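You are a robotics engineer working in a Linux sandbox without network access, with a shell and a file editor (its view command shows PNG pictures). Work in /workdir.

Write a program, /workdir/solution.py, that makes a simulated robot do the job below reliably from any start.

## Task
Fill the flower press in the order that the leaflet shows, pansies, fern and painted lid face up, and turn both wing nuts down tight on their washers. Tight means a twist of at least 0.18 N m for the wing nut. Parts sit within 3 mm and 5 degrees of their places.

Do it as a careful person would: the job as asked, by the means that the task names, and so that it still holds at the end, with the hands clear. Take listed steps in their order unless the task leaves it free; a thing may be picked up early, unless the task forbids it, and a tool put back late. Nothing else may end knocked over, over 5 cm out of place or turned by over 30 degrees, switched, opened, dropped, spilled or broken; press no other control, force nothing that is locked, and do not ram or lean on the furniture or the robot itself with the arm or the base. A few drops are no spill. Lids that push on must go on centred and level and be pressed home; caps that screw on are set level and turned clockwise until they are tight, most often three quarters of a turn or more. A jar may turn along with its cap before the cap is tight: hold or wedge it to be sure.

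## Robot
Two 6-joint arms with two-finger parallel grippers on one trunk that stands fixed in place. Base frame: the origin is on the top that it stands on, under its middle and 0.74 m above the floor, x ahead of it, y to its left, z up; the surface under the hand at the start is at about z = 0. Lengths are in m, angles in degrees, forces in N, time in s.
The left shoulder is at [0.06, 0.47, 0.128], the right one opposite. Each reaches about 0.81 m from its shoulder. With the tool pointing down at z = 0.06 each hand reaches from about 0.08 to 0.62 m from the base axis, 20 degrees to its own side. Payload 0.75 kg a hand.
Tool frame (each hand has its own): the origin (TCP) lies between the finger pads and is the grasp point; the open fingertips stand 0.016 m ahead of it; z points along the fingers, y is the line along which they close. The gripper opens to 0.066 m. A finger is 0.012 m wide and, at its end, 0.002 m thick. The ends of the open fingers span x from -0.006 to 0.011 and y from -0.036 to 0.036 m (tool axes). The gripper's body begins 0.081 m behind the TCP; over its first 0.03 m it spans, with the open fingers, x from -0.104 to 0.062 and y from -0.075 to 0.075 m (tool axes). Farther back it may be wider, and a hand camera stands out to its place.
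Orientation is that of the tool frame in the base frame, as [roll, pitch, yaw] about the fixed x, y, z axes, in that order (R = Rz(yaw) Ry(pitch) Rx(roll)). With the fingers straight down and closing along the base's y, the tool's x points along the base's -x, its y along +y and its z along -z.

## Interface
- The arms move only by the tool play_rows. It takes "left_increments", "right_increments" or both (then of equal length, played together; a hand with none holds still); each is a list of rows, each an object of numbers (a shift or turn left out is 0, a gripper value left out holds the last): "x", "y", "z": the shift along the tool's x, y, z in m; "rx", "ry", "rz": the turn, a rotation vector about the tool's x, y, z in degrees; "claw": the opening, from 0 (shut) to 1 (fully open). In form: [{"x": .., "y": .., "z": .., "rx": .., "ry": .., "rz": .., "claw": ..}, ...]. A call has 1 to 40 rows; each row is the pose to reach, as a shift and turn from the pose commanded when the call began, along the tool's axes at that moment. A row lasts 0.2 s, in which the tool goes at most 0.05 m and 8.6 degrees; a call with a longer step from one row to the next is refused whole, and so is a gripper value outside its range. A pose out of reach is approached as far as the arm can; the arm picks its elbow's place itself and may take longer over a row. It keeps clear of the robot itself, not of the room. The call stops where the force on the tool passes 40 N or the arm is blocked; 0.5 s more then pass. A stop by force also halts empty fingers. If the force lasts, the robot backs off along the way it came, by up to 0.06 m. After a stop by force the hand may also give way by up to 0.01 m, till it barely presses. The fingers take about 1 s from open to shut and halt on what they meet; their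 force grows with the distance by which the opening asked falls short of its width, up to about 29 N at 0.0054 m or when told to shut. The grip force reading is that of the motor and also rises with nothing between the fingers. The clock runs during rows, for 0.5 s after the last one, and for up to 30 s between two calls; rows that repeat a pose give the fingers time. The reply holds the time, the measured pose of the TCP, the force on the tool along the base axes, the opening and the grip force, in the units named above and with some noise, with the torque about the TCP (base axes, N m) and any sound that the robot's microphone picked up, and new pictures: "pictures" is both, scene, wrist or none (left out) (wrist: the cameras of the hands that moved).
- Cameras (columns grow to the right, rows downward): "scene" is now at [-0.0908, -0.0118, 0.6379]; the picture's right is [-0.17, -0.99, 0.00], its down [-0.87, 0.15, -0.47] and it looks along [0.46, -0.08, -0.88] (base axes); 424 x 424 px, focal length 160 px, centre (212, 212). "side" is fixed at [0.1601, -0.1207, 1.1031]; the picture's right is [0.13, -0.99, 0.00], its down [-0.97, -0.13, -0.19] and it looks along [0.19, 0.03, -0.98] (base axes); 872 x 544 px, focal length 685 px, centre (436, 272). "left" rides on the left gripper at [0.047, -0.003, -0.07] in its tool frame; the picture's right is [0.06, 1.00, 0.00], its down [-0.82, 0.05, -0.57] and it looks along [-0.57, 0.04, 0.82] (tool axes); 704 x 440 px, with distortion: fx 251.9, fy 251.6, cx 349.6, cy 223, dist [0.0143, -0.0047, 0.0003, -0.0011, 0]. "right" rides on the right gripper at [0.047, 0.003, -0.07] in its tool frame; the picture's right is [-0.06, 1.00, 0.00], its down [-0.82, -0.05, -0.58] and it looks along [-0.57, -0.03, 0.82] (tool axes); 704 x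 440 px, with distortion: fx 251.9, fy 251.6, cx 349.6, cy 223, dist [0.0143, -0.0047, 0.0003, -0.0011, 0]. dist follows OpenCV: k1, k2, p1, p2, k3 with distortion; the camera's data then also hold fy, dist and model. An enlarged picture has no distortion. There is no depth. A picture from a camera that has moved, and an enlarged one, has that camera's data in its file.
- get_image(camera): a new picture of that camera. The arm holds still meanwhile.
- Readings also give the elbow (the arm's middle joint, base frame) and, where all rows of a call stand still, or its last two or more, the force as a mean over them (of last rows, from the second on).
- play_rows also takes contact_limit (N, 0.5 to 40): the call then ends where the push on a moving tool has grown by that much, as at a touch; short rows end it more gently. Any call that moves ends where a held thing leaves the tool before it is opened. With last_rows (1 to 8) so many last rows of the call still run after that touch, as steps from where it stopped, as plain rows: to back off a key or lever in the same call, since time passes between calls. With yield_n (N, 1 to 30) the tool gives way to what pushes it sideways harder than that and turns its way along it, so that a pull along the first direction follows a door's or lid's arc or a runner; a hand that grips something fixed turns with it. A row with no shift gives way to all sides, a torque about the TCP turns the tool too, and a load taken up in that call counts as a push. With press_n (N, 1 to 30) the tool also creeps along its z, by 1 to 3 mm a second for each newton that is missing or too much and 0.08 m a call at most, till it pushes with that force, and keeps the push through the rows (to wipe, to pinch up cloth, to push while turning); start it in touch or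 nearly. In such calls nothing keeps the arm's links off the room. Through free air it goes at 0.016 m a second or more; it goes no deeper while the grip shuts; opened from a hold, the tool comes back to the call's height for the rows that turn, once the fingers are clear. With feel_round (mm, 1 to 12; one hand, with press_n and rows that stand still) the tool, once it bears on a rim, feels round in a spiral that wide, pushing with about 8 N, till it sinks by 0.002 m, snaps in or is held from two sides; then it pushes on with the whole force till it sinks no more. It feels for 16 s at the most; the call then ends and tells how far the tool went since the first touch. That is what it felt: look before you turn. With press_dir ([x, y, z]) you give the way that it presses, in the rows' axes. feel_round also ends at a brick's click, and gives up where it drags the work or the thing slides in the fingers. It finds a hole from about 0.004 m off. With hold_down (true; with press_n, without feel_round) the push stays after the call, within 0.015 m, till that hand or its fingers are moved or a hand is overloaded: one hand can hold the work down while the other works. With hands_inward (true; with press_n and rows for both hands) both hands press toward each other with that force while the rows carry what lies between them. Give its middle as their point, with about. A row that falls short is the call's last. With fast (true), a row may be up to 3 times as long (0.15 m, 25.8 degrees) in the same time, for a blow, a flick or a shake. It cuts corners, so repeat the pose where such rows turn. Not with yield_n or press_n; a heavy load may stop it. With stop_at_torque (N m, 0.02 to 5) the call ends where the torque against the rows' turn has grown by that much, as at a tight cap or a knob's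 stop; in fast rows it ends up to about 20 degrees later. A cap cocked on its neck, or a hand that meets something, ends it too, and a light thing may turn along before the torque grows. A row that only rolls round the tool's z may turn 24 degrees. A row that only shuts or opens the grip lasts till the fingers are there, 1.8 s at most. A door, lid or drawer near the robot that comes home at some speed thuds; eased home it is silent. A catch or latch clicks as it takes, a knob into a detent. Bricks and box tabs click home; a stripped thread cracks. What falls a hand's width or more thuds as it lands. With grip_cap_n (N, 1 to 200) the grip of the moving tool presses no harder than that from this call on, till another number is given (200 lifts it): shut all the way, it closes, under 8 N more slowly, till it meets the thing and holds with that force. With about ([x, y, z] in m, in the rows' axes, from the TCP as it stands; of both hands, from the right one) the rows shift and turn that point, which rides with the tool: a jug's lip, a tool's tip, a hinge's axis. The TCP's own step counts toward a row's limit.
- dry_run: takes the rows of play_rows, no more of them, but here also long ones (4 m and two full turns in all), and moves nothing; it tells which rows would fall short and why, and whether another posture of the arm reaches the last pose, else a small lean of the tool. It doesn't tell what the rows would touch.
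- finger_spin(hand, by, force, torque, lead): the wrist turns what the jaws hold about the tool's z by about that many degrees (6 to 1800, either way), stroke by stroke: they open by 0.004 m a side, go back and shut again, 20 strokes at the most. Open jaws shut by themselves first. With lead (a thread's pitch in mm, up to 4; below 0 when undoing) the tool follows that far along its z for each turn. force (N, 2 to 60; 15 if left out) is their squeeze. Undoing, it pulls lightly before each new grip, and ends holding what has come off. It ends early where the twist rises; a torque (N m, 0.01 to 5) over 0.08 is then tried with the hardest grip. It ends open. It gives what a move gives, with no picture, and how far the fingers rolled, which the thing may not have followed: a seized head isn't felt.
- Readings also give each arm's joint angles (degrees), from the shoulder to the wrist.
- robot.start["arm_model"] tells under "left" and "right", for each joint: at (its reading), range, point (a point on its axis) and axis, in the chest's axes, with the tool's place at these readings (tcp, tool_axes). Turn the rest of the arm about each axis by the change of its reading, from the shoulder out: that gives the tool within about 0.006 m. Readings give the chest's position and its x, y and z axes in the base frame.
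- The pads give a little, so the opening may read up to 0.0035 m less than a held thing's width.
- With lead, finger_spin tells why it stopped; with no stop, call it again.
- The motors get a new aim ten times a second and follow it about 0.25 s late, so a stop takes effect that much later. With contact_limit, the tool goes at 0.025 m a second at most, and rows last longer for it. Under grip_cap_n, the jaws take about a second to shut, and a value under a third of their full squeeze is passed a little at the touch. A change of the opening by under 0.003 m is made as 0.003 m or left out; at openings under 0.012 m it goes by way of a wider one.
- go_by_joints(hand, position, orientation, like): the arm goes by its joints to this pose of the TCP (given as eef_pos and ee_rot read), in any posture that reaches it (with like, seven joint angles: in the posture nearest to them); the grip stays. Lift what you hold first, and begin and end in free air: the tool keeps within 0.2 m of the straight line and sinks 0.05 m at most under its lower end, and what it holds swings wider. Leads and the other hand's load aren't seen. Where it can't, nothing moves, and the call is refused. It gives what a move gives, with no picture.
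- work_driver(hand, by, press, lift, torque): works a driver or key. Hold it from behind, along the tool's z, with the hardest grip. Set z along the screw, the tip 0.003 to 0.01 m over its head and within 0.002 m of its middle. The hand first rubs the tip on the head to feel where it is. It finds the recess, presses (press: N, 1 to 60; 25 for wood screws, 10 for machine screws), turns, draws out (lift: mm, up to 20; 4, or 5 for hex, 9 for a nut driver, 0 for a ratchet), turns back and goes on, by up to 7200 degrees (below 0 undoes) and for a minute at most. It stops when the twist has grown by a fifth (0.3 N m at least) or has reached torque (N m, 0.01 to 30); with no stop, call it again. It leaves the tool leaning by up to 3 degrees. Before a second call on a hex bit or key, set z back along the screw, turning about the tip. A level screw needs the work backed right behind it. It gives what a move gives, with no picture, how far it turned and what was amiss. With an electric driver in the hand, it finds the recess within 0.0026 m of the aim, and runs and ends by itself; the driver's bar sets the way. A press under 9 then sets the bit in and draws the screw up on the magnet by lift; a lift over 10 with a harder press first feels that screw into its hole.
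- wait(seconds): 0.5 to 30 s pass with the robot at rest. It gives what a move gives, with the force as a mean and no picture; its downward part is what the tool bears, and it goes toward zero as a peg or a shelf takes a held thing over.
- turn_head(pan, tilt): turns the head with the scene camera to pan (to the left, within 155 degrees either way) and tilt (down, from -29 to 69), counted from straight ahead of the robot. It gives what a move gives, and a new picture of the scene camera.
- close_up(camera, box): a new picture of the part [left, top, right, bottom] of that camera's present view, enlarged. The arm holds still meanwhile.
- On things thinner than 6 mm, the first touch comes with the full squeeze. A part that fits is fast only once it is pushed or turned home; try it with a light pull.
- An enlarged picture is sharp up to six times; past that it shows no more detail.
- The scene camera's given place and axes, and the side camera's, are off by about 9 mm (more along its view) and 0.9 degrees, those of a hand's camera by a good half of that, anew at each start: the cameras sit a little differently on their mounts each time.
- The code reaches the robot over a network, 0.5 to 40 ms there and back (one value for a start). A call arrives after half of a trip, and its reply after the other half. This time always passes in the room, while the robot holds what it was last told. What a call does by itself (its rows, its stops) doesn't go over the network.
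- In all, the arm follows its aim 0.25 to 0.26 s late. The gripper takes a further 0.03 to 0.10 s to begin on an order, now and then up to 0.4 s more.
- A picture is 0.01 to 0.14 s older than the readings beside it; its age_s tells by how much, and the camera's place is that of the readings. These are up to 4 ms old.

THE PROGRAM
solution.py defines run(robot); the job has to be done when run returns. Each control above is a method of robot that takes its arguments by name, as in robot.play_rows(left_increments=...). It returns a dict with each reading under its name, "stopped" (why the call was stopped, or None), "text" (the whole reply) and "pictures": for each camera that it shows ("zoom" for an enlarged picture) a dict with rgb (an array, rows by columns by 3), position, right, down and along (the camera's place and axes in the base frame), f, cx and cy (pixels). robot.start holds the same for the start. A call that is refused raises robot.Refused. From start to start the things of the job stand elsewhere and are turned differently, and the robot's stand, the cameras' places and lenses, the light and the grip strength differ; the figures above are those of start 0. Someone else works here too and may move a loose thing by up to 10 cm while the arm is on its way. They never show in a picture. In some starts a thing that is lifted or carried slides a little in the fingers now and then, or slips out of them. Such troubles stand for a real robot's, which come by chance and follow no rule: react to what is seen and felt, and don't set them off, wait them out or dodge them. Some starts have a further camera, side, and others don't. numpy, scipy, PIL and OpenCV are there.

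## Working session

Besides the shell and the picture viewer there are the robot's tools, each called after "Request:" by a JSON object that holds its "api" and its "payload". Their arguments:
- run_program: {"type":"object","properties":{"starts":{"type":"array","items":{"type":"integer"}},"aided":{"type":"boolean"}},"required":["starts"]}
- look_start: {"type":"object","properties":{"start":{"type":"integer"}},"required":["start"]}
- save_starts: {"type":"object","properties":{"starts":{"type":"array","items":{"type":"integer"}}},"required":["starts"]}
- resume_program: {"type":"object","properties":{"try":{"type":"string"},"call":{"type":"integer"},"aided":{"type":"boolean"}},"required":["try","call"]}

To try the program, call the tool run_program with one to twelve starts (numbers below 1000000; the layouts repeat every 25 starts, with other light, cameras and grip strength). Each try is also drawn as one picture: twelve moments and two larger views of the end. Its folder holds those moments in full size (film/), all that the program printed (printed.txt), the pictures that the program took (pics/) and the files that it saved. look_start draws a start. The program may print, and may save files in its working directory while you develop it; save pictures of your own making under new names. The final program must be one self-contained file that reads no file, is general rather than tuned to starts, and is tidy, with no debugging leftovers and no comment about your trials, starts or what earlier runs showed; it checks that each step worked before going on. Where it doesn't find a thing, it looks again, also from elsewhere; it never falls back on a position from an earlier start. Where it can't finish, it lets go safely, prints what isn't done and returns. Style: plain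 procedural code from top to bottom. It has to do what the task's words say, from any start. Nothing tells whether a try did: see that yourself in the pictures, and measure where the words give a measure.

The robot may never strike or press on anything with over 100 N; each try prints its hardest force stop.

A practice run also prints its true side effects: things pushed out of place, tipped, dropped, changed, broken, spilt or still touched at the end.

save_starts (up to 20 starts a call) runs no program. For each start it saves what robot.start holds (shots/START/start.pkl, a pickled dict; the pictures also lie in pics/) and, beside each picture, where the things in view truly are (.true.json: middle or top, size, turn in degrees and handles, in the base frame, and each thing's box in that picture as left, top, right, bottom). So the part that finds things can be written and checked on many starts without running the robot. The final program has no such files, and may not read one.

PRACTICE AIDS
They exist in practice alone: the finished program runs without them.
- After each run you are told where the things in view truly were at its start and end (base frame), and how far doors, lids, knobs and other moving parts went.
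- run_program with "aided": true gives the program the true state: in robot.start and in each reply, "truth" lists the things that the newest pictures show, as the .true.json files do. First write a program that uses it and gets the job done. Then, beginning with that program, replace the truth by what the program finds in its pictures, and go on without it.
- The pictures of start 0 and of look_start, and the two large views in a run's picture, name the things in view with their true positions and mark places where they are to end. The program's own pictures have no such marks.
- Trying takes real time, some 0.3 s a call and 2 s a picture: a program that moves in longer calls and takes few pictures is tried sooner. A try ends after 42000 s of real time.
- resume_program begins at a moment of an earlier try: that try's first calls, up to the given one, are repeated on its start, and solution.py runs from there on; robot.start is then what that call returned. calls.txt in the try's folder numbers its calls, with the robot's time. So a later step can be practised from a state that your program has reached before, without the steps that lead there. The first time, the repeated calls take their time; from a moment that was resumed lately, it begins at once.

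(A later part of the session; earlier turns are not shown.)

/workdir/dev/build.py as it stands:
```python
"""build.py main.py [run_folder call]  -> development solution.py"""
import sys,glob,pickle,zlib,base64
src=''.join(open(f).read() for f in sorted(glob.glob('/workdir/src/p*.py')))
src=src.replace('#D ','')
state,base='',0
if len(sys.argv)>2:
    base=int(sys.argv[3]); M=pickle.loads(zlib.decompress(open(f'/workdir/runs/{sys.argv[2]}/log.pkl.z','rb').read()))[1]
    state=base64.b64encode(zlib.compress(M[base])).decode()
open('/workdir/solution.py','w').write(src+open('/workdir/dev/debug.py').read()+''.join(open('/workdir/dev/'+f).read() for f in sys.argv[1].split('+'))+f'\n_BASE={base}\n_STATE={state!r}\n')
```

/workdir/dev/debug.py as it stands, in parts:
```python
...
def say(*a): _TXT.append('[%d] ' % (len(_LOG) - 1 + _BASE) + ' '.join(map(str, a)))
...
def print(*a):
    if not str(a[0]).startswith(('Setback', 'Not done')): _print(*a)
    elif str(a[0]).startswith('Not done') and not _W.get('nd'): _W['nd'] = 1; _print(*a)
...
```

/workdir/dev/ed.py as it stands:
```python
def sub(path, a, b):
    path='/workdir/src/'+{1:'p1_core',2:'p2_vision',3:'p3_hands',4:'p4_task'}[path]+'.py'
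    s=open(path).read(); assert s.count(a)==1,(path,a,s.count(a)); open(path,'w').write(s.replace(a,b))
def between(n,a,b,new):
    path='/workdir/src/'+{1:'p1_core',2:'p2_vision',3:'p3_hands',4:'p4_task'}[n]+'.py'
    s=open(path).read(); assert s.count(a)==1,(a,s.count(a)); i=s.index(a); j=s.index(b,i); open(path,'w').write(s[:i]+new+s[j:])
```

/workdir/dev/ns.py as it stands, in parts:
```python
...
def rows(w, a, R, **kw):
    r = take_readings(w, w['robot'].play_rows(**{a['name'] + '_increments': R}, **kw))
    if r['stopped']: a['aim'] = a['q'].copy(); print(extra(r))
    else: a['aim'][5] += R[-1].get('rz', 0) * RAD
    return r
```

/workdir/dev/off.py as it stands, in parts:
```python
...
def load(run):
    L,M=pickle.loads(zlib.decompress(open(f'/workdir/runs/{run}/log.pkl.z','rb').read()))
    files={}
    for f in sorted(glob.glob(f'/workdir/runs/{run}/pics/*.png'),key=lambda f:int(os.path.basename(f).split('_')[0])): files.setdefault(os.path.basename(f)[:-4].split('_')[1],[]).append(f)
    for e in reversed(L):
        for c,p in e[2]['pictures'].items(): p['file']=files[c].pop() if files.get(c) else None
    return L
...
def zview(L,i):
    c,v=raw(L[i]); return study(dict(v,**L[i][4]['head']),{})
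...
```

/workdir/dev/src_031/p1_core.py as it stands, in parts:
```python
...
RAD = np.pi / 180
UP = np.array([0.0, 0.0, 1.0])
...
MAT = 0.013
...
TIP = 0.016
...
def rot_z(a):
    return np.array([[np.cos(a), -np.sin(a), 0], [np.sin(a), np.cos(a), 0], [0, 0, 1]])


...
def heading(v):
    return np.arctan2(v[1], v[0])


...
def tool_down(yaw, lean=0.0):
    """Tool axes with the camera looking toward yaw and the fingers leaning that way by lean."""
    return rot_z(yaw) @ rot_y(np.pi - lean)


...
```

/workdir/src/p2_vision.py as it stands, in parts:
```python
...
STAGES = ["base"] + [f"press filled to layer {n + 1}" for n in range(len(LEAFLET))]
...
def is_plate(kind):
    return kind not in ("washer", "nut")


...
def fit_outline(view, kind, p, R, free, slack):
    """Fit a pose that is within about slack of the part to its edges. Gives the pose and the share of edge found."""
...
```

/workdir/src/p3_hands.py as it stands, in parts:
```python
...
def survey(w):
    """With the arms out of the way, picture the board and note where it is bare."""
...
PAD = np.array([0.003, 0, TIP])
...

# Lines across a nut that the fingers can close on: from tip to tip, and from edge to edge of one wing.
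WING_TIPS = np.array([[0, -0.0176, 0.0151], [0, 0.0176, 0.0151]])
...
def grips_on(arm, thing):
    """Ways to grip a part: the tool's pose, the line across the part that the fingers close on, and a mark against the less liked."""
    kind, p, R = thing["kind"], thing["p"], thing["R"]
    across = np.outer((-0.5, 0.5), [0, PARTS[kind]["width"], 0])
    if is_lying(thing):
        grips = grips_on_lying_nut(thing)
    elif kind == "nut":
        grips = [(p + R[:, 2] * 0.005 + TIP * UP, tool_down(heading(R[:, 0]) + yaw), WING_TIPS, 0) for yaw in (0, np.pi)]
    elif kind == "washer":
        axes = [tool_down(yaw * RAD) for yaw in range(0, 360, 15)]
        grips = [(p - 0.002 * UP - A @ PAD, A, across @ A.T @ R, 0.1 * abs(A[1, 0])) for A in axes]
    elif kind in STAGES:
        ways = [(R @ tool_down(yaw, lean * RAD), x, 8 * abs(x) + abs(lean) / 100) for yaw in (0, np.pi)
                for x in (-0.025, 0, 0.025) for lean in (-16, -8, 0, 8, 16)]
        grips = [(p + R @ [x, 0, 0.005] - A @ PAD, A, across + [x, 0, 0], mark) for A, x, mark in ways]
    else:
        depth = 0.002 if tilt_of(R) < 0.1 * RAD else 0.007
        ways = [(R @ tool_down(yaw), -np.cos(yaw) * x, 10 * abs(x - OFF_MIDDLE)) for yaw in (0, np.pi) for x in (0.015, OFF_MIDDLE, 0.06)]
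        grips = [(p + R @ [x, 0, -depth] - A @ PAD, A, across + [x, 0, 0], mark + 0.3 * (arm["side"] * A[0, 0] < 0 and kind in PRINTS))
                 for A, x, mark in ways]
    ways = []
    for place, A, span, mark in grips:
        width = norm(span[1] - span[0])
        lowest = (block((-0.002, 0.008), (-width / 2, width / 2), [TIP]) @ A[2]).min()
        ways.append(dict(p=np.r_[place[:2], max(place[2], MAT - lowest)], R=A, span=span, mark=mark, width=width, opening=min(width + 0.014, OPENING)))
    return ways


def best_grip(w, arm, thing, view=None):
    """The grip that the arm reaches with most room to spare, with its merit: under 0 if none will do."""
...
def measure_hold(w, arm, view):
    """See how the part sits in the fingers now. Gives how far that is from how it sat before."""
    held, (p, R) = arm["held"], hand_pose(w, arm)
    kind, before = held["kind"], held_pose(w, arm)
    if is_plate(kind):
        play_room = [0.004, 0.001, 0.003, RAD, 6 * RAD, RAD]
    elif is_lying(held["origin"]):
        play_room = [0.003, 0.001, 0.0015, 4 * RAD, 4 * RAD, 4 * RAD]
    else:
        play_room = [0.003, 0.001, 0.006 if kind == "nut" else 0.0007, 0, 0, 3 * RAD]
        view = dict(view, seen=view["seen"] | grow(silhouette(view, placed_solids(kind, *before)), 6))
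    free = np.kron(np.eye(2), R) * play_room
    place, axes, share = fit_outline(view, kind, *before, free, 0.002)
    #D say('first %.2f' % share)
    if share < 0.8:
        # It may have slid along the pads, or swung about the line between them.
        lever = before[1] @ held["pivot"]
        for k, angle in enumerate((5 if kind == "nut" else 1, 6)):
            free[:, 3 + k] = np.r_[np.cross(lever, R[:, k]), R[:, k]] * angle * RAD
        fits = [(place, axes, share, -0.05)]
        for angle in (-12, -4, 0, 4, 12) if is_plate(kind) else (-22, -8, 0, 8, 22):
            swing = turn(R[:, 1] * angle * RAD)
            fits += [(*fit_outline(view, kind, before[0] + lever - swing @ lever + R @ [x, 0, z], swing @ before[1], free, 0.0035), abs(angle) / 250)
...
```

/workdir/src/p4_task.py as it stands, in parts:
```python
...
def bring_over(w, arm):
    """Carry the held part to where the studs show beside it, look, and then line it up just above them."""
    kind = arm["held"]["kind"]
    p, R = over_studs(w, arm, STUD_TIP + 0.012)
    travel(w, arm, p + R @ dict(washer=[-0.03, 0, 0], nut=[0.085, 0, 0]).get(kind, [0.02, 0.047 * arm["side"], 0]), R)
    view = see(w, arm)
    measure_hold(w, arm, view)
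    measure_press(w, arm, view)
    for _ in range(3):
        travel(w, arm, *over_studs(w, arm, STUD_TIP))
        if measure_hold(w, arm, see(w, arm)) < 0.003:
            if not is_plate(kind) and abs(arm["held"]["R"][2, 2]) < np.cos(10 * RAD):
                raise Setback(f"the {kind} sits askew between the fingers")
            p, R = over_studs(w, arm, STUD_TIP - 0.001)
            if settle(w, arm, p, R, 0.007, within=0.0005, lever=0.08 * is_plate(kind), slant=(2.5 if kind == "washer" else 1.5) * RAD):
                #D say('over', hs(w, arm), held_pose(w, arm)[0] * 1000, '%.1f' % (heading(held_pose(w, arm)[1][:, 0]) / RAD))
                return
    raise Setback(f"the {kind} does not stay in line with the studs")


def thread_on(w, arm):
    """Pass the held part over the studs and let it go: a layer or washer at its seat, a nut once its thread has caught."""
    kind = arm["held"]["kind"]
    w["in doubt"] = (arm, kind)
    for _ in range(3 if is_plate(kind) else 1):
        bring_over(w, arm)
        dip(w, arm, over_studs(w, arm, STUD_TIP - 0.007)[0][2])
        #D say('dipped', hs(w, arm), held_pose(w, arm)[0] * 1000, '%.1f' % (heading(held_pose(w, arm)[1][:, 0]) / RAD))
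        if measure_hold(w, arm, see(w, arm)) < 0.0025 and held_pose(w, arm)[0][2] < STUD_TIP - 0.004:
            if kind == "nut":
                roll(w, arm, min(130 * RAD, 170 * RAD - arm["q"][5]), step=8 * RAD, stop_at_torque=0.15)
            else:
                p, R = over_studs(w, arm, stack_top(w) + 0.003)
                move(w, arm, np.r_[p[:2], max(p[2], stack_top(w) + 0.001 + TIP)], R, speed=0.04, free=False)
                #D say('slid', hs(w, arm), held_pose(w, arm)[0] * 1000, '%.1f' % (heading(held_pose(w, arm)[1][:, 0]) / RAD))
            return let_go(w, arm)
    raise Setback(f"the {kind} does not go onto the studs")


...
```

```bash
cd /workdir; cat > dev/t43.py <<'EOF'
import pickle,numpy as np
np.set_printoptions(precision=2,suppress=True,linewidth=200); RAD=np.pi/180
R=pickle.load(open('/tmp/rows.pkl','rb'))
for j in (1,2):
    print('joint',j)
    S=[r for r in R if 'set_fingers' in r['st']]
    x=np.array([(r['aim']-r['q0'])[j]/RAD for r in S]); y=np.array([(r['q']-r['q0'])[j]/RAD for r in S])
    e=np.percentile(x,[0,2,5,10,25,50,75,90,95,98,100])
    for a,b in zip(e,e[1:]):
        m=(x>=a)&(x<=b); print('  cmd-q %.2f..%.2f n=%d creep mean %.2f min %.2f max %.2f'%(a,b,m.sum(),y[m].mean(),y[m].min(),y[m].max()))
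    print('  learnt',np.percentile([r['lag'][:,j]/RAD for r in S],[2,10,50,90,98],axis=0).T)
for r in R:
    if 'set_fingers' in r['st'] and abs(r['q']-r['q0'])[1:3].max()>0.3*RAD and 'take' in r['st']: print(r['run'][-2:],r['i'],r['n'][0],r['q'][1:3]/RAD,'cmd',(r['aim']-r['q0'])[1:3]/RAD,'moved',(r['q']-r['q0'])[1:5]/RAD,r['lag'][:,2]/RAD)
EOF
python3 dev/t43.py
```

```text
joint 1
  cmd-q -1.65..-1.48 n=18 creep mean -0.12 min -0.92 max 0.25
  cmd-q -1.48..-1.41 n=27 creep mean -0.08 min -0.47 max 0.05
  cmd-q -1.41..-1.36 n=44 creep mean -0.08 min -0.65 max 0.13
  cmd-q -1.36..-1.27 n=132 creep mean -0.07 min -0.54 max 0.19
  cmd-q -1.27..-1.19 n=221 creep mean -0.02 min -0.49 max 0.18
  cmd-q -1.19..-1.10 n=221 creep mean -0.02 min -0.38 max 0.11
  cmd-q -1.10..-0.99 n=132 creep mean -0.02 min -0.30 max 0.08
  cmd-q -0.99..-0.86 n=44 creep mean -0.03 min -0.43 max 0.05
  cmd-q -0.86..-0.76 n=27 creep mean -0.01 min -0.14 max 0.10
  cmd-q -0.76..-0.64 n=18 creep mean 0.04 min -0.06 max 0.15
  learnt [[-2.66 -2.51 -2.2  -1.82 -1.56]
 [-0.42 -0.3  -0.15 -0.    0.09]]
joint 2
  cmd-q -0.63..-0.52 n=18 creep mean -0.11 min -0.65 max 0.04
  cmd-q -0.52..-0.47 n=27 creep mean -0.03 min -0.50 max 0.58
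  cmd-q -0.47..-0.43 n=44 creep mean -0.02 min -0.29 max 0.33
  cmd-q -0.43..-0.40 n=132 creep mean -0.01 min -0.31 max 0.69
  cmd-q -0.40..-0.34 n=221 creep mean -0.03 min -0.92 max 0.27
  cmd-q -0.34..-0.30 n=221 creep mean -0.01 min -0.28 max 0.22
  cmd-q -0.30..-0.23 n=132 creep mean -0.01 min -0.36 max 0.51
  cmd-q -0.23..-0.20 n=44 creep mean 0.03 min -0.09 max 0.30
  cmd-q -0.20..-0.16 n=27 creep mean 0.01 min -0.19 max 0.33
  cmd-q -0.16..-0.00 n=18 creep mean 0.07 min -0.05 max 0.34
  learnt [[-0.96 -0.86 -0.7  -0.52 -0.38]
 [-0.27 -0.17 -0.01  0.14  0.2 ]]
10 107 r [-30.3   99.06] cmd [-0.68 -0.29] moved [ 0.11 -0.36  0.    0.25] [-0.74  0.17]
10 122 r [50.73 47.23] cmd [-1.55 -0.42] moved [ 0.25 -0.31 -0.03  0.38] [-0.7  -0.13]
10 179 r [-30.69  98.96] cmd [-1.58 -0.38] moved [-0.7   0.04  0.    0.06] [-0.7  -0.07]
10 216 r [-30.23  99.06] cmd [-1.33 -0.52] moved [-0.45 -0.27  0.21  0.11] [-0.91 -0.13]
10 354 r [-29.46  98.93] cmd [-1.24 -0.34] moved [-0.39 -0.26 -0.01  0.15] [-0.93  0.26]
10 474 l [-29.91  98.76] cmd [-1.44 -0.35] moved [-0.47 -0.01 -0.   -0.03] [-0.68 -0.03]
10 621 r [-30.22  98.85] cmd [-1.22 -0.28] moved [-0.46  0.05  0.22  0.01] [-0.87  0.31]
10 708 l [-31.82  99.  ] cmd [-1.37 -0.16] moved [-0.39  0.02  0.11 -0.03] [-0.38  0.05]
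11 73 l [-30.44  98.95] cmd [-1.19 -0.35] moved [-0.49  0.07 -0.11  0.02] [-0.73  0.02]
11 100 l [-30.01  98.88] cmd [-1.29 -0.37] moved [-0.37 -0.03  0.43 -0.  ] [-0.68 -0.05]
11 105 l [51.57 32.35] cmd [-1.32 -0.43] moved [ 0.03  0.69 -0.   -0.25] [-0.56 -0.05]
11 113 l [53.99 43.98] cmd [-1.35 -0.59] moved [ 0.19 -0.34  0.08  0.21] [-0.81 -0.16]
11 201 r [45.2  42.05] cmd [-0.77 -0.22] moved [ 0.04  0.3   0.   -0.35] [-0.45 -0.08]
11 347 l [-30.38  98.85] cmd [-1.3  -0.39] moved [-0.41  0.08  0.22 -0.07] [-0.65 -0.13]
11 429 l [-30.02  98.95] cmd [-1.36 -0.35] moved [-0.18 -0.38 -0.11  0.26] [-0.79  0.08]
11 465 l [-30.13  98.98] cmd [-1.16 -0.39] moved [-0.38 -0.1  -0.21 -0.01] [-0.76 -0.01]
11 501 r [-31.78  98.64] cmd [-1.43 -0.29] moved [-0.44  0.01  0.    0.03] [-0.4  -0.18]
11 580 l [-30.21  98.8 ] cmd [-1.16 -0.39] moved [-0.35 -0.02  0.21 -0.03] [-0.68 -0.1 ]
11 586 l [50.83 32.61] cmd [-1.36 -0.49] moved [ 0.13 -0.5  -0.14  0.77] [-0.64 -0.1 ]
11 596 l [51.91 44.36] cmd [-1.54 -0.5 ] moved [ 0.   -0.39 -0.09  0.21] [-0.64 -0.13]
11 659 l [-30.42  98.69] cmd [-1.36 -0.4 ] moved [-0.65 -0.03  0.11 -0.12] [-0.64 -0.16]
12 45 l [-30.08  98.83] cmd [-1.18 -0.37] moved [-0.37 -0.02 -0.11  0.1 ] [-0.63 -0.12]
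12 106 r [-29.51  99.05] cmd [-0.87 -0.28] moved [-0.06 -0.31  0.2   0.07] [-0.63  0.07]
12 308 l [-30.32  99.06] cmd [-1.39 -0.3 ] moved [-0.37 -0.27  0.11  0.05] [-0.8   0.19]
12 346 l [-30.02  98.89] cmd [-1.3  -0.41] moved [-0.4  -0.05  0.21 -0.05] [-0.91  0.08]
12 456 l [-30.33  98.85] cmd [-1.28 -0.31] moved [-0.44  0.02  0.21 -0.08] [-0.7   0.08]
12 492 r [-30.21  98.84] cmd [-1.35 -0.41] moved [-0.43  0.03  0.11 -0.1 ] [-0.71 -0.11]
12 530 l [-30.38  98.88] cmd [-1.31 -0.32] moved [-0.45  0.02  0.21  0.03] [-0.72  0.09]
14 202 l [44.54 45.11] cmd [-1.35 -0.47] moved [-0.02  0.58 -0.03 -0.14] [-0.76  0.13]
14 357 l [-29.8   99.04] cmd [-1.32 -0.51] moved [-0.21 -0.37 -0.11  0.29] [-0.96 -0.06]
14 433 r [-30.32  98.95] cmd [-1.32 -0.24] moved [-0.38  0.08 -0.11 -0.1 ] [-0.58  0.11]
t7 141 l [42.68 46.6 ] cmd [-1.09 -0.46] moved [-0.12  0.33  0.06 -0.13] [-0.81  0.01]
t7 181 r [-30.13  98.65] cmd [-1.35 -0.52] moved [-0.44 -0.    0.11 -0.15] [-1.02 -0.03]
t7 292 l [-29.65  99.12] cmd [-1.35 -0.45] moved [-0.38 -0.12  0.21  0.  ] [-0.77 -0.12]
t7 332 l [-29.86  99.03] cmd [-1.32 -0.46] moved [-0.4  -0.21  0.21  0.11] [-0.67 -0.24]
t7 452 l [50.46 32.74] cmd [-1.52 -0.28] moved [-0.16  0.51  0.18 -0.44] [-0.69  0.05]
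t7 459 l [52.66 41.76] cmd [-1.51 -0.39] moved [-0.06 -0.56  0.05  0.49] [-0.69 -0.08]
t8 144 r [50.38 32.16] cmd [-0.88 -0.38] moved [-0.03 -0.92  0.01  0.52] [-0.63 -0.05]
t8 152 r [55.42 37.48] cmd [-1.36 -0.53] moved [-0.04 -0.65 -0.16  0.03] [-0.63 -0.28]
t8 231 r [-30.14  98.64] cmd [-1.65 -0.39] moved [-0.37 -0.13  0.11  0.1 ] [-0.63 -0.15]
t8 267 r [-30.25  99.  ] cmd [-1.44 -0.39] moved [-0.3  -0.23 -0.1   0.24] [-0.6  -0.19]
t8 316 l [-30.64  98.86] cmd [-1.57 -0.22] moved [-0.92  0.12  0.11 -0.2 ] [-0.52  0.09]
t8 356 l [-30.79  99.22] cmd [-1.31 -0.33] moved [-0.5  -0.24  0.    0.13] [-0.54 -0.12]
t8 401 l [-29.87  99.17] cmd [-1.36 -0.31] moved [-0.54 -0.06 -0.11  0.1 ] [-0.62 -0.  ]
t8 530 l [-30.15  98.79] cmd [-1.31 -0.21] moved [-0.32  0.   -0.11  0.02] [-0.66  0.23]
t8 580 r [21.38 99.25] cmd [-1.39 -0.1 ] moved [-0.04  0.34 -0.02 -0.08] [-0.2  -0.01]
t8 606 l [-30.38  98.92] cmd [-1.16 -0.28] moved [-0.35  0.   -0.    0.05] [-0.45 -0.12]
```

```bash
cd /workdir; python3 - <<'EOF'
import sys; sys.path.insert(0,'dev')
from ed import *
sub(3,'''        play_room = [0.003, 0.001, 0.006 if kind == "nut" else 0.0007, 0, 0, 3 * RAD]
''','''        play_room = [0.003, 0.001, 0.006, 0, 0, 3 * RAD]
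''')
sub(3,'''    #D say('first %.2f' % share)
''','''    if kind == "washer" and abs((place - before[0]) @ R[:, 2]) < 0.002:
        # The picture tells little of a washer's depth in the fingers: unless it has clearly slid, it is as deep as before.
        place, axes, share = fit_outline(view, kind, *before, free * [1, 1, 0.12, 1, 1, 1], 0.002)
    #D say('first %.2f' % share)
''')
sub(4,'for _ in range(3 if is_plate(kind) else 1):','for _ in range(3):')
between(3,'''    elif kind == "nut":
        grips = [(p + R[:, 2] * 0.005''','''    elif kind in STAGES:''','''    elif kind == "nut":
        ways = [(tool_down(heading(R[:, 0]) + yaw, lean * RAD), mark) for yaw in (0, np.pi) for lean, mark in CLEARING_LEANS.items()]
        grips = [(p + R[:, 2] * 0.015 - A @ [0, 0, TIP - 0.01], A, WING_TIPS, mark) for A, mark in ways]
    elif kind == "washer":
        ways = [(tool_down(yaw * RAD, lean * RAD), mark) for yaw in range(0, 360, 15) for lean, mark in CLEARING_LEANS.items()]
        grips = [(p - 0.002 * UP - A @ PAD, A, across @ A.T @ R, max(mark, 0.1 * abs(A[1, 0]))) for A, mark in ways]
''')
sub(3,'''# Lines across a nut''','''# Washers and standing nuts are taken upright, or, much less gladly, leaning clear of what they lie next to.
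CLEARING_LEANS = {0: 0, -22: 0.88, 22: 0.88}

# Lines across a nut''')
EOF
grep -n "def grips_on(" -A32 src/p3_hands.py | sed -n 5,16p; cat > dev/t44.py <<'EOF'
exec(open('dev/off.py').read())
np.set_printoptions(precision=2)
L=load('034_start10')
i=[k for k,e in enumerate(L) if 'zoom' in e[2]['pictures']][-2:]
w=copy.deepcopy(L[i[0]][4]); views=[zview(L,k) for k in i]
class Rb: pass
it=iter(views)
def head_picture(w,c): return next(it)
def study(v,c): return v
survey(w)
for kind,R in (('washer',np.eye(3)),('nut',rot_z(0.3)),('nut',rot_z(1.6))):
  for xy in ((-136,226),(-145,218),(-104,170),(-100,110),(-184,150),(-120,222)):
    t=dict(kind=kind,p=np.r_[np.array(xy)/1000,MAT],R=R); t0=time.time()
    g=[best_grip(w,a,t) for a in w['arms']]; print(kind,xy,[('%.2f'%x['merit'],x['mark']) for x in g],'%.2fs'%(time.time()-t0))
EOF
python3 dev/t44.py
```

```text
194-    if is_lying(thing):
195-        grips = grips_on_lying_nut(thing)
196-    elif kind == "nut":
197-        ways = [(tool_down(heading(R[:, 0]) + yaw, lean * RAD), mark) for yaw in (0, np.pi) for lean, mark in CLEARING_LEANS.items()]
198-        grips = [(p + R[:, 2] * 0.015 - A @ [0, 0, TIP - 0.01], A, WING_TIPS, mark) for A, mark in ways]
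199-    elif kind == "washer":
200-        ways = [(tool_down(yaw * RAD, lean * RAD), mark) for yaw in range(0, 360, 15) for lean, mark in CLEARING_LEANS.items()]
201-        grips = [(p - 0.002 * UP - A @ PAD, A, across @ A.T @ R, max(mark, 0.1 * abs(A[1, 0]))) for A, mark in ways]
202-    elif kind in STAGES:
203-        ways = [(R @ tool_down(yaw, lean * RAD), x, 8 * abs(x) + abs(lean) / 100) for yaw in (0, np.pi)
204-                for x in (-0.025, 0, 0.025) for lean in (-16, -8, 0, 8, 16)]
205-        grips = [(p + R @ [x, 0, 0.005] - A @ PAD, A, across + [x, 0, 0], mark) for A, x, mark in ways]
washer (-136, 226) [('0.17', 0.88), ('-0.02', 0.88)] 0.14s
washer (-145, 218) [('0.04', 0.88), ('-0.02', 0.88)] 0.11s
washer (-104, 170) [('0.01', 0.88), ('0.00', 0.88)] 0.15s
washer (-100, 110) [('0.00', 0.88), ('0.00', 0.88)] 0.17s
washer (-184, 150) [('0.15', 0.88), ('0.15', 0.88)] 0.15s
washer (-120, 222) [('0.05', np.float64(0.08660254037844387)), ('-0.01', 0.88)] 0.12s
nut (-136, 226) [('-0.02', 0.88), ('-0.02', 0.88)] 0.01s
nut (-145, 218) [('-0.01', 0.88), ('-0.02', 0.88)] 0.01s
nut (-104, 170) [('-0.00', 0.88), ('-0.02', 0.88)] 0.01s
nut (-100, 110) [('0.01', 0.88), ('0.01', 0.88)] 0.01s
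nut (-184, 150) [('-0.01', 0.88), ('-0.01', 0.88)] 0.01s
nut (-120, 222) [('0.00', 0.88), ('-0.02', 0.88)] 0.01s
nut (-136, 226) [('0.18', 0.88), ('-0.09', 0.88)] 0.01s
nut (-145, 218) [('0.08', 0.88), ('-0.02', 0.88)] 0.01s
nut (-104, 170) [('-0.01', 0.88), ('-0.01', 0.88)] 0.01s
nut (-100, 110) [('-0.01', 0), ('-0.01', 0)] 0.01s
nut (-184, 150) [('-0.02', 0.88), ('-0.02', 0.88)] 0.01s
nut (-120, 222) [('0.03', 0.88), ('-0.01', 0.88)] 0.01s
```

```bash
cd /workdir; python3 dev/build.py m0.py; python3 -c "import ast;ast.parse(open('solution.py').read())"; rm -rf dev/src_035; cp -r src dev/src_035; df -h /workdir | tail -1; du -sh runs
```

```text
/dev/vda        252G  2.4G   79G   3% /
572M	runs
```

Request:
{"api": "run_program", "payload": {"starts": [13,15,16,17,18,19], "aided": true}}

```text
start 13: the program ran to its end; ended at 1536 s after 863 calls; force stops 0; side effects: none; picture: runs/035_start13/film.png
truly, at the start (base frame, m): flower press base middle [0.413, -0.117, 0.05], turned -73.0 degrees; corrugated card middle [0.348, 0.046, 0.023], turned -177.0 degrees; pansy blotter middle [0.369, -0.35, 0.023], turned -177.0 degrees; felt pad middle [0.365, -0.266, 0.023], turned -177.0 degrees; corrugated card middle [0.339, 0.213, 0.023], turned -177.0 degrees; fern blotter middle [0.344, 0.129, 0.023], turned -177.0 degrees; felt pad middle [0.335, 0.297, 0.023], turned -177.0 degrees; corrugated card middle [0.378, -0.518, 0.023], turned -177.0 degrees; painted press lid middle [0.374, -0.434, 0.027], turned -177.0 degrees; thick washer middle [0.261, -0.02, 0.023], turned 93.0 degrees; thick washer middle [0.272, -0.21, 0.023], turned 93.0 degrees; wing nut middle [0.211, -0.183, 0.02], turned 24.0 degrees; wing nut middle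 [0.194, -0.243, 0.02], turned -39.0 degrees; flower press project board middle [0.336, -0.111, 0.011], turned -87.0 degrees; flower press leaflet middle [0.714, -0.092, 0.133], turned -97.0 degrees; red cloth weight middle [0.663, 0.238, 0.05], turned 90.0 degrees
truly, at the end (base frame, m): flower press base middle [0.187, -0.009, 0.05], turned -90.0 degrees; corrugated card middle [0.187, -0.01, 0.032], turned 90.0 degrees; pansy blotter middle [0.186, -0.01, 0.036], turned -90.0 degrees; felt pad middle [0.187, -0.01, 0.04], turned -90.0 degrees; corrugated card middle [0.187, -0.009, 0.044], turned 90.0 degrees; fern blotter middle [0.187, -0.009, 0.048], turned -90.0 degrees; felt pad middle [0.187, -0.009, 0.052], turned 90.0 degrees; corrugated card middle [0.187, -0.009, 0.056], turned -90.0 degrees; painted press lid middle [0.186, -0.01, 0.064], turned -90.0 degrees; thick washer middle [0.187, 0.07, 0.071], turned 0.0 degrees; thick washer middle [0.186, -0.089, 0.071], turned 177.0 degrees; wing nut middle [0.187, 0.071, 0.083], turned 83.0 degrees; wing nut middle [0.187, -0.089, 0.083], turned -15.0 degrees; dress form middle [0.65, 0.62, 0.424], turned to -0.0 degrees (shut 0.0, open 360.0)
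truly, parts that move: dress form turns from 0 (shut) to 360 (open) degrees: -0 at the start, -0 to -0 on the way, -0 at the end
calls 864 cpu 110 setbacks 0

start 15: the program ran to its end; ended at 1378 s after 734 calls; force stops 0; side effects: none; picture: runs/035_start15/film.png
truly, at the start (base frame, m): flower press base middle [0.443, -0.094, 0.05], turned 69.0 degrees; corrugated card middle [0.399, 0.064, 0.023], turned -180.0 degrees; pansy blotter middle [0.4, -0.332, 0.023], turned -180.0 degrees; felt pad middle [0.4, -0.248, 0.023], turned -180.0 degrees; corrugated card middle [0.399, 0.232, 0.023], turned -180.0 degrees; fern blotter middle [0.399, 0.148, 0.023], turned -180.0 degrees; felt pad middle [0.398, 0.316, 0.023], turned -180.0 degrees; corrugated card middle [0.401, -0.5, 0.023], turned -180.0 degrees; painted press lid middle [0.4, -0.416, 0.027], turned -180.0 degrees; thick washer middle [0.309, 0.003, 0.023], turned 90.0 degrees; thick washer middle [0.31, -0.187, 0.023], turned 90.0 degrees; wing nut middle [0.231, 0.077, 0.02], turned -77.0 degrees; wing nut middle [0.314, -0.032, 0.02], turned -18.0 degrees; flower press project board middle [0.38, -0.092, 0.011], turned -90.0 degrees; flower press leaflet middle [0.702, -0.101, 0.133], turned -88.0 degrees; red cloth weight middle [0.663, 0.238, 0.05], turned 90.0 degrees
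truly, at the end (base frame, m): flower press base middle [0.235, -0.001, 0.05], turned 90.0 degrees; corrugated card middle [0.235, -0.002, 0.032], turned -90.0 degrees; pansy blotter middle [0.234, -0.001, 0.036], turned -90.0 degrees; felt pad middle [0.234, 0.0, 0.04], turned -90.0 degrees; corrugated card middle [0.235, -0.002, 0.044], turned -90.0 degrees; fern blotter middle [0.236, -0.002, 0.048], turned -90.0 degrees; felt pad middle [0.236, -0.001, 0.051], turned 90.0 degrees; corrugated card middle [0.236, -0.001, 0.055], turned -90.0 degrees; painted press lid middle [0.236, -0.001, 0.063], turned -90.0 degrees; thick washer middle [0.235, 0.079, 0.071], turned 0.0 degrees; thick washer middle [0.235, -0.08, 0.071], turned 180.0 degrees; wing nut middle [0.171, 0.127, 0.006], turned 81.0 degrees; wing nut middle [0.244, 0.123, 0.02], turned 163.0 degrees
truly, parts that move: dress form turns from 0 (shut) to 360 (open) degrees: -0 at the start, -0 to -0 on the way, -0 at the end
Not done: put on the left wing nut.
calls 735 cpu 265 setbacks 12

start 16: the program ran to its end; ended at 2098 s after 1108 calls; force stops 0; side effects: none; picture: runs/035_start16/film.png
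truly, at the start (base frame, m): flower press base middle [0.438, -0.091, 0.05], turned -20.0 degrees; corrugated card middle [0.375, 0.008, 0.023], turned -178.0 degrees; pansy blotter middle [0.387, -0.388, 0.023], turned -178.0 degrees; felt pad middle [0.384, -0.304, 0.023], turned -178.0 degrees; corrugated card middle [0.369, 0.176, 0.023], turned -178.0 degrees; fern blotter middle [0.372, 0.092, 0.023], turned -178.0 degrees; felt pad middle [0.367, 0.26, 0.023], turned -178.0 degrees; corrugated card middle [0.392, -0.556, 0.023], turned -178.0 degrees; painted press lid middle [0.389, -0.472, 0.027], turned -178.0 degrees; thick washer middle [0.286, -0.056, 0.023], turned 92.0 degrees; thick washer middle [0.292, -0.246, 0.023], turned 92.0 degrees; wing nut middle [0.255, -0.269, 0.02], turned -121.0 degrees; wing nut middle [0.24, -0.002, 0.02], turned 167.0 degrees; flower press project board middle [0.359, -0.148, 0.011], turned -88.0 degrees; red cloth weight middle [0.663, 0.238, 0.05], turned 90.0 degrees; flower press leaflet middle [0.718, -0.095, 0.133], turned -82.0 degrees
truly, at the end (base frame, m): flower press base middle [0.208, 0.003, 0.05], turned -88.0 degrees; corrugated card middle [0.207, 0.002, 0.032], turned 92.0 degrees; pansy blotter middle [0.207, 0.002, 0.036], turned -88.0 degrees; felt pad middle [0.207, 0.003, 0.04], turned 92.0 degrees; corrugated card middle [0.208, 0.002, 0.044], turned 92.0 degrees; fern blotter middle [0.207, 0.002, 0.048], turned -88.0 degrees; felt pad middle [0.207, 0.003, 0.052], turned 92.0 degrees; corrugated card middle [0.208, 0.002, 0.056], turned -88.0 degrees; painted press lid middle [0.207, 0.003, 0.064], turned -88.0 degrees; thick washer middle [0.205, 0.082, 0.071], turned 2.0 degrees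; thick washer middle [0.211, -0.078, 0.071], turned 174.0 degrees; wing nut middle [0.218, -0.056, 0.076], turned -164.0 degrees; wing nut middle [0.206, 0.083, 0.083], turned 132.0 degrees; dress form middle [0.65, 0.62, 0.424], turned to -0.0 degrees (shut 0.0, open 360.0)
truly, parts that move: dress form turns from 0 (shut) to 360 (open) degrees: -0 at the start, -0 to -0 on the way, -0 at the end
Not done: put on the right wing nut.
calls 1109 cpu 220 setbacks 12

start 17: the program ran to its end; ended at 1540 s after 865 calls; force stops 0; side effects: none; picture: runs/035_start17/film.png
truly, at the start (base frame, m): flower press base middle [0.352, -0.083, 0.05], turned 3.0 degrees; corrugated card middle [0.366, 0.052, 0.023], turned -178.0 degrees; pansy blotter middle [0.382, -0.344, 0.023], turned -178.0 degrees; felt pad middle [0.379, -0.26, 0.023], turned -178.0 degrees; corrugated card middle [0.359, 0.219, 0.023], turned -178.0 degrees; fern blotter middle [0.362, 0.135, 0.023], turned -178.0 degrees; felt pad middle [0.356, 0.303, 0.023], turned -178.0 degrees; corrugated card middle [0.389, -0.512, 0.023], turned -178.0 degrees; painted press lid middle [0.385, -0.428, 0.027], turned -178.0 degrees; thick washer middle [0.278, -0.013, 0.023], turned 92.0 degrees; thick washer middle [0.286, -0.203, 0.023], turned 92.0 degrees; wing nut middle [0.199, -0.09, 0.02], turned 87.0 degrees; wing nut middle [0.21, 0.159, 0.02], turned 160.0 degrees; flower press project board middle [0.352, -0.105, 0.011], turned -88.0 degrees; flower press leaflet middle [0.703, -0.102, 0.133], turned -92.0 degrees; red cloth weight middle [0.663, 0.238, 0.05], turned 90.0 degrees
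truly, at the end (base frame, m): flower press base middle [0.205, 0.003, 0.05], turned 91.0 degrees; corrugated card middle [0.205, 0.003, 0.032], turned 91.0 degrees; pansy blotter middle [0.205, 0.004, 0.036], turned -89.0 degrees; felt pad middle [0.205, 0.002, 0.04], turned -89.0 degrees; corrugated card middle [0.205, 0.003, 0.044], turned 91.0 degrees; fern blotter middle [0.206, 0.003, 0.048], turned -89.0 degrees; felt pad middle [0.205, 0.004, 0.052], turned 91.0 degrees; corrugated card middle [0.205, 0.003, 0.056], turned -89.0 degrees; painted press lid middle [0.205, 0.003, 0.064], turned -89.0 degrees; thick washer middle [0.203, 0.083, 0.071], turned 1.0 degrees; thick washer middle [0.207, -0.077, 0.071], turned 177.0 degrees; wing nut middle [0.207, -0.077, 0.083], turned -68.0 degrees; wing nut middle [0.204, 0.083, 0.083], turned -154.0 degrees; dress form middle [0.65, 0.62, 0.424], turned to -0.0 degrees (shut 0.0, open 360.0)
truly, parts that move: dress form turns from 0 (shut) to 360 (open) degrees: -0 at the start, -0 to -0 on the way, -0 at the end
calls 866 cpu 126 setbacks 2

start 18: the program ran to its end; ended at 1568 s after 871 calls; force stops 0; side effects: none; picture: runs/035_start18/film.png
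truly, at the start (base frame, m): flower press base middle [0.462, -0.159, 0.05], turned 105.0 degrees; corrugated card middle [0.401, 0.01, 0.023], turned -180.0 degrees; pansy blotter middle [0.402, -0.386, 0.023], turned -180.0 degrees; felt pad middle [0.402, -0.302, 0.023], turned -180.0 degrees; corrugated card middle [0.4, 0.178, 0.023], turned -180.0 degrees; fern blotter middle [0.4, 0.094, 0.023], turned -180.0 degrees; felt pad middle [0.4, 0.262, 0.023], turned -180.0 degrees; corrugated card middle [0.403, -0.554, 0.023], turned -180.0 degrees; painted press lid middle [0.403, -0.47, 0.027], turned -180.0 degrees; thick washer middle [0.311, -0.051, 0.023], turned 90.0 degrees; thick washer middle [0.312, -0.241, 0.023], turned 90.0 degrees; wing nut middle [0.285, -0.191, 0.02], turned 51.0 degrees; wing nut middle [0.254, -0.114, 0.02], turned -29.0 degrees; flower press project board middle [0.381, -0.146, 0.011], turned -90.0 degrees; yellow baby t-shirt middle [0.709, -0.463, 0.036], its own corners (two of the hem, then the upper outer ends) [[0.686, -0.425, 0.005], [0.766, -0.426, 0.006], [0.704, -0.553, 0.005], [0.635, -0.432, 0.006]], the middle of its top edge [0.656, -0.479, 0.01], 23% lying open; shallow basket middle [0.705, -0.46, 0.03], turned 90.0 degrees
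truly, at the end (base frame, m): flower press base middle [0.236, -0.018, 0.05], turned 88.0 degrees; corrugated card middle [0.236, -0.019, 0.032], turned 88.0 degrees; pansy blotter middle [0.236, -0.019, 0.036], turned -92.0 degrees; felt pad middle [0.236, -0.019, 0.04], turned -92.0 degrees; corrugated card middle [0.236, -0.017, 0.044], turned 88.0 degrees; fern blotter middle [0.236, -0.017, 0.048], turned -92.0 degrees; felt pad middle [0.235, -0.017, 0.052], turned -92.0 degrees; corrugated card middle [0.235, -0.017, 0.056], turned -92.0 degrees; painted press lid middle [0.235, -0.017, 0.064], turned -93.0 degrees; thick washer middle [0.238, 0.062, 0.071], turned 177.0 degrees; thick washer middle [0.234, -0.097, 0.071], turned 176.0 degrees; wing nut middle [0.233, -0.098, 0.083], turned 113.0 degrees; wing nut middle [0.239, 0.062, 0.083], turned -131.0 degrees; dress form middle [0.65, 0.62, 0.424], turned to -0.0 degrees (shut 0.0, open 360.0)
truly, parts that move: dress form turns from 0 (shut) to 360 (open) degrees: -0 at the start, -0 to -0 on the way, -0 at the end
calls 872 cpu 122 setbacks 0

start 19: the program ran to its end; ended at 1550 s after 874 calls; force stops 0; side effects: none; picture: runs/035_start19/film.png
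truly, at the start (base frame, m): flower press base middle [0.449, -0.043, 0.05], turned -175.0 degrees; corrugated card middle [0.373, 0.13, 0.023], turned -179.0 degrees; pansy blotter middle [0.377, -0.266, 0.023], turned -179.0 degrees; felt pad middle [0.376, -0.182, 0.023], turned -179.0 degrees; corrugated card middle [0.371, 0.298, 0.023], turned -179.0 degrees; fern blotter middle [0.372, 0.214, 0.023], turned -179.0 degrees; felt pad middle [0.37, 0.382, 0.023], turned -179.0 degrees; corrugated card middle [0.379, -0.434, 0.023], turned -179.0 degrees; painted press lid middle [0.378, -0.35, 0.027], turned -179.0 degrees; thick washer middle [0.284, 0.068, 0.023], turned 91.0 degrees; thick washer middle [0.286, -0.122, 0.023], turned 91.0 degrees; wing nut middle [0.227, -0.058, 0.02], turned 153.0 degrees; wing nut middle [0.221, -0.246, 0.02], turned 29.0 degrees; flower press project board middle [0.355, -0.026, 0.011], turned -89.0 degrees; flower press leaflet middle [0.729, -0.007, 0.133], turned -87.0 degrees; red cloth weight middle [0.663, 0.338, 0.05], turned 90.0 degrees
truly, at the end (base frame, m): flower press base middle [0.217, -0.006, 0.05], turned -93.0 degrees; corrugated card middle [0.217, -0.006, 0.032], turned 87.0 degrees; pansy blotter middle [0.218, -0.006, 0.036], turned -93.0 degrees; felt pad middle [0.217, -0.007, 0.04], turned 87.0 degrees; corrugated card middle [0.217, -0.006, 0.044], turned 87.0 degrees; fern blotter middle [0.217, -0.006, 0.048], turned -93.0 degrees; felt pad middle [0.217, -0.005, 0.052], turned 87.0 degrees; corrugated card middle [0.217, -0.006, 0.056], turned -93.0 degrees; painted press lid middle [0.218, -0.006, 0.064], turned -93.0 degrees; thick washer middle [0.222, 0.074, 0.071], turned -4.0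 degrees; thick washer middle [0.213, -0.086, 0.071], turned 178.0 degrees; wing nut middle [0.222, 0.074, 0.083], turned 158.0 degrees; wing nut middle [0.213, -0.086, 0.083], turned 99.0 degrees
calls 875 cpu 114 setbacks 0
```

```bash
cd /workdir; cat > dev/brief.py <<'EOF'
import sys,re
run=sys.argv[1]; a=int(sys.argv[2]) if len(sys.argv)>2 else 0; b=int(sys.argv[3]) if len(sys.argv)>3 else 99999
for l in open(f'/workdir/runs/{run}/dbg.txt'):
    m=re.match(r'\[(\d+)\] (\w+)',l)
    if not m: print(l.rstrip()[:200]); continue
    if not a<=int(m.group(1))<=b or m.group(2) in('first','settled','press'): continue
    l=re.sub(r' T\[.*?\]','',l); l=re.sub(r'array\((.*?)\)',r'\1',l); l=re.sub(r'\[ +','[',l); l=re.sub(r' +\]',']',l); l=re.sub(r"'play', 'drive', 'step_joints', ",'',l)
    print(re.sub(r' +',' ',l).rstrip()[:165])
EOF
for s in 15 16 17; do echo == $s; grep -E "SETBACK|STOPPED|SOUND" runs/035_start$s/dbg.txt | cut -c1-150 | uniq -f1 -c; done; python3 dev/brief.py 035_start15 0 200
```

```text
== 15
      1 [155] SETBACK the card is not seen sitting right between the fingers
      1 [593] SETBACK the nut is no longer between the fingers
      1 [606] SETBACK the nut is not seen in its place on the press
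      1 [672] SETBACK the nut is no longer between the fingers
      1 [685] SETBACK the nut is not seen in its place on the press
      7 [694] SETBACK neither hand can grip the nut where it lies
== 16
      1 [293] STOPPED ['play', 'drive', 'step_joints', 'rise', 'lift_clear'] stopped in row 7 (right hand): the held thing left the tool; the commanded pose i
      1 [293] SETBACK the right arm was stopped: stopped in row 7 (right hand): the held thing left the tool; the commanded pose is now the measured one
      1 [306] SETBACK the felt is not seen in its place on the press
      1 [737] STOPPED ['roll', 'run_down', 'screw_down', 'next_step', 'do_job'] stopped in row 10 (left hand): the torque grew by the amount asked; the comman
      1 [749] STOPPED ['roll', 'run_down', 'screw_down', 'next_step', 'do_job'] stopped in row 5 (left hand): the torque grew by the amount asked; the command
      1 [808] SETBACK the nut is no longer between the fingers
      1 [820] SETBACK the nut is not seen in its place on the press
      1 [859] SETBACK no camera shows the nut
      3 [879] SETBACK the hand's camera does not show the nut where it was seen before
      2 [1007] SETBACK no camera shows the nut
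      1 [1064] SETBACK the hand's camera does not show the nut where it was seen before
      1 [1104] SETBACK no camera shows the nut
== 17
      1 [331] STOPPED ['play', 'drive', 'step_joints', 'rise', 'lift_clear'] stopped in row 7 (left hand): the held thing left the tool; the commanded pose is
      1 [331] SETBACK the left arm was stopped: stopped in row 7 (left hand): the held thing left the tool; the commanded pose is now the measured one
      1 [343] SETBACK the felt is not seen in its place on the press
      1 [640] STOPPED ['roll', 'run_down', 'screw_down', 'next_step', 'do_job'] stopped in row 6 (left hand): the torque grew by the amount asked; the command
      1 [794] STOPPED ['roll', 'run_down', 'screw_down', 'next_step', 'do_job'] stopped in row 11 (right hand): the torque grew by the amount asked; the comma
[44] nuts [('0.90', [-148. , 168.8], 90), ('0.86', [-65.1, 58.8], 90)]
[48] closer nut 0.86 [-147.9 170.2 19.8] tilt 90 roll 4 | [-148. 169.5 20.] y-77 t90
[53] closer nut 0.93 [-147.8 170.3 19.8] tilt 90 roll 3 | [-148. 169.5 20.] y-77 t90
[58] gripped l p[-162.6 182.5 29.3] yaw167.7 z[17.9 -3.5] gap8.8 gf19.3 F[-0.2 0.8 -0.6] miss [0.6 -0.7 0.4] merit 0.0
[61] hold 0.84 moved 2.1 [20.2 5.6 16.3] z [-48.7 25.2] at [-139.9 172.1 50.] tilt [-55.6 -13.7] | [-149. 169.5 50.] y-78 t95
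[66] down l p[-127.4 302.2 41.3] yaw-15.1 z[43.8 8.6] gap8.8 gf19.3 F[-0.7 5. 3.5]
[69] MARK next: put on layer 1 (card) t=144 cpu=11
[74] nuts [('0.78', [-131. , 311.4], 0), ('0.88', [-67.3, 59.4], 90)]
[78] closer nut 0.82 [-67.5 61. 19.9] tilt 90 roll 23 | [-67.3 60.2 20.] y-18 t90
[84] closer nut 0.79 [-67.6 60.6 20.] tilt 89 roll -14 | [-67.3 60.2 20.] y-18 t90
[89] gripped r p[-57.2 45.2 29.4] yaw-83.3 z[-2.1 18.1] gap8.8 gf19.2 F[1. 1.4 0.6] miss [-0.5 1.1 0.6] merit 0.6
[92] hold 0.84 moved 6.1 [18.7 -5. 22.8] z [-49. -27.] at [-66.9 67.3 38.5] tilt [-21. -53.2] | [-70.3 59.2 45.] y-19 t89
[97] down r p[-133.9 -114.3 44.5] yaw15.9 z[43.8 -9.2] gap8.8 gf19.3 F[-0.4 -3.5 3.6]
[100] MARK next: put on layer 1 (card) t=205 cpu=22
[105] nuts [('0.79', [-131. , 311.4], 0), ('0.75', [-133.3, -130.6], 0)]
[109] closer base 0.98 [63.1 -2.7 21.2] tilt 0 roll 0 | [63.5 -2.1 50.] y69 t0
[114] closer base 0.99 [63. -2. 21.2] tilt 0 roll 0 | [63.5 -2.1 50.] y69 t0
[123] gripped r p[63.7 1.4 34.2] yaw69.0 z[-0.4 -0.6] gap53.4 gf22.4 F[9. 9.1 0.4] miss [-0.3 0.6 0.2] merit 0.0
[126] hold 0.94 moved 1.9 [2.1 0. 22.1] z [1. 0.1] at [62.4 -1.8 51.9] tilt [0.3 0.4] | [62.5 -2.1 90.] y69 t1
[131] down r p[-143.5 96.1 35.9] yaw89.5 z[-0.1 -0.8] gap53.4 gf22.0 F[-2.3 -8.4 3.4]
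[134] MARK next: put on layer 1 (card) t=269 cpu=32
[138] located card [('0.96', [19. , 154.5]), ('0.95', [20.4, 323.9]), ('0.80', [23.8, -415.3])]
[143] closer card 0.99 [20.3 156. 23.] tilt 0 roll 0 | [19.9 156. 23.] y180 t0
[148] closer card 0.99 [20.1 156. 23.] tilt 0 roll 0 | [19.9 156. 23.] y180 t0
[151] gripped l p[52. 155.7 33.4] yaw-179.9 z[-0.4 0.3] gap53.4 gf12.8 F[1.1 -2.8 4.] miss [-0.2 -0.3 -1.6] merit 0.0
[155] SETBACK the card is not seen sitting right between the fingers
[163] down l p[53.3 156.3 39.2] yaw179.9 z[0.1 -0.1] gap53.4 gf12.2 F[-0.4 1.5 8.3]
[174] located card [('0.96', [18.7, 154.6]), ('0.95', [22.4, 324.9]), ('0.77', [23.8, -415.3])]
[179] closer card 0.98 [20. 156.1 23.] tilt 0 roll 0 | [19.9 156. 23.] y180 t0
[184] closer card 0.99 [20.1 156.1 23.] tilt 0 roll 0 | [19.9 156. 23.] y180 t0
[188] gripped l p[51.4 156.6 34.6] yaw179.7 z[-0.7 0.6] gap53.4 gf12.8 F[6.3 -8. 4.4] miss [-0.7 0.7 -0.4] merit 0.0
[192] hold 0.96 moved 1.3 [-31.3 0.4 14.7] z [-0.6 -0.4] at [-97.5 108.4 98.] tilt [-0.2 -0.2] | [-97.2 108.3 101.] y-90 t0
[192] body 0.95 [-143.4 90.5 13.] 89.5 | [-144.3 90.5 50.] y90 t0
[192] studs 0.79 [-143.7 91.2 13.] 89.4
[196] hold 0.97 moved 0.4 [-31.5 0.5 14.8] z [-0.7 -0.1] at [-145.1 91.6 99.6] tilt [0.5 -0.5] | [-145.2 91.5 103.] y-90 t1
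[199] over l p[-143.9 122.6 107.4] yaw-91.1 z[0.1 -1.4] gap53.4 gf12.4 F[0.2 -0.3 -1.3] [-144. 90.8 93.4] 89.2
[200] dipped l p[-142.9 123.1 95.2] yaw-90.8 z[-0.1 -0.] gap53.4 gf12.1 F[-2. 5.3 1.8] [-142.9 91.6 80.5] 89.6
```

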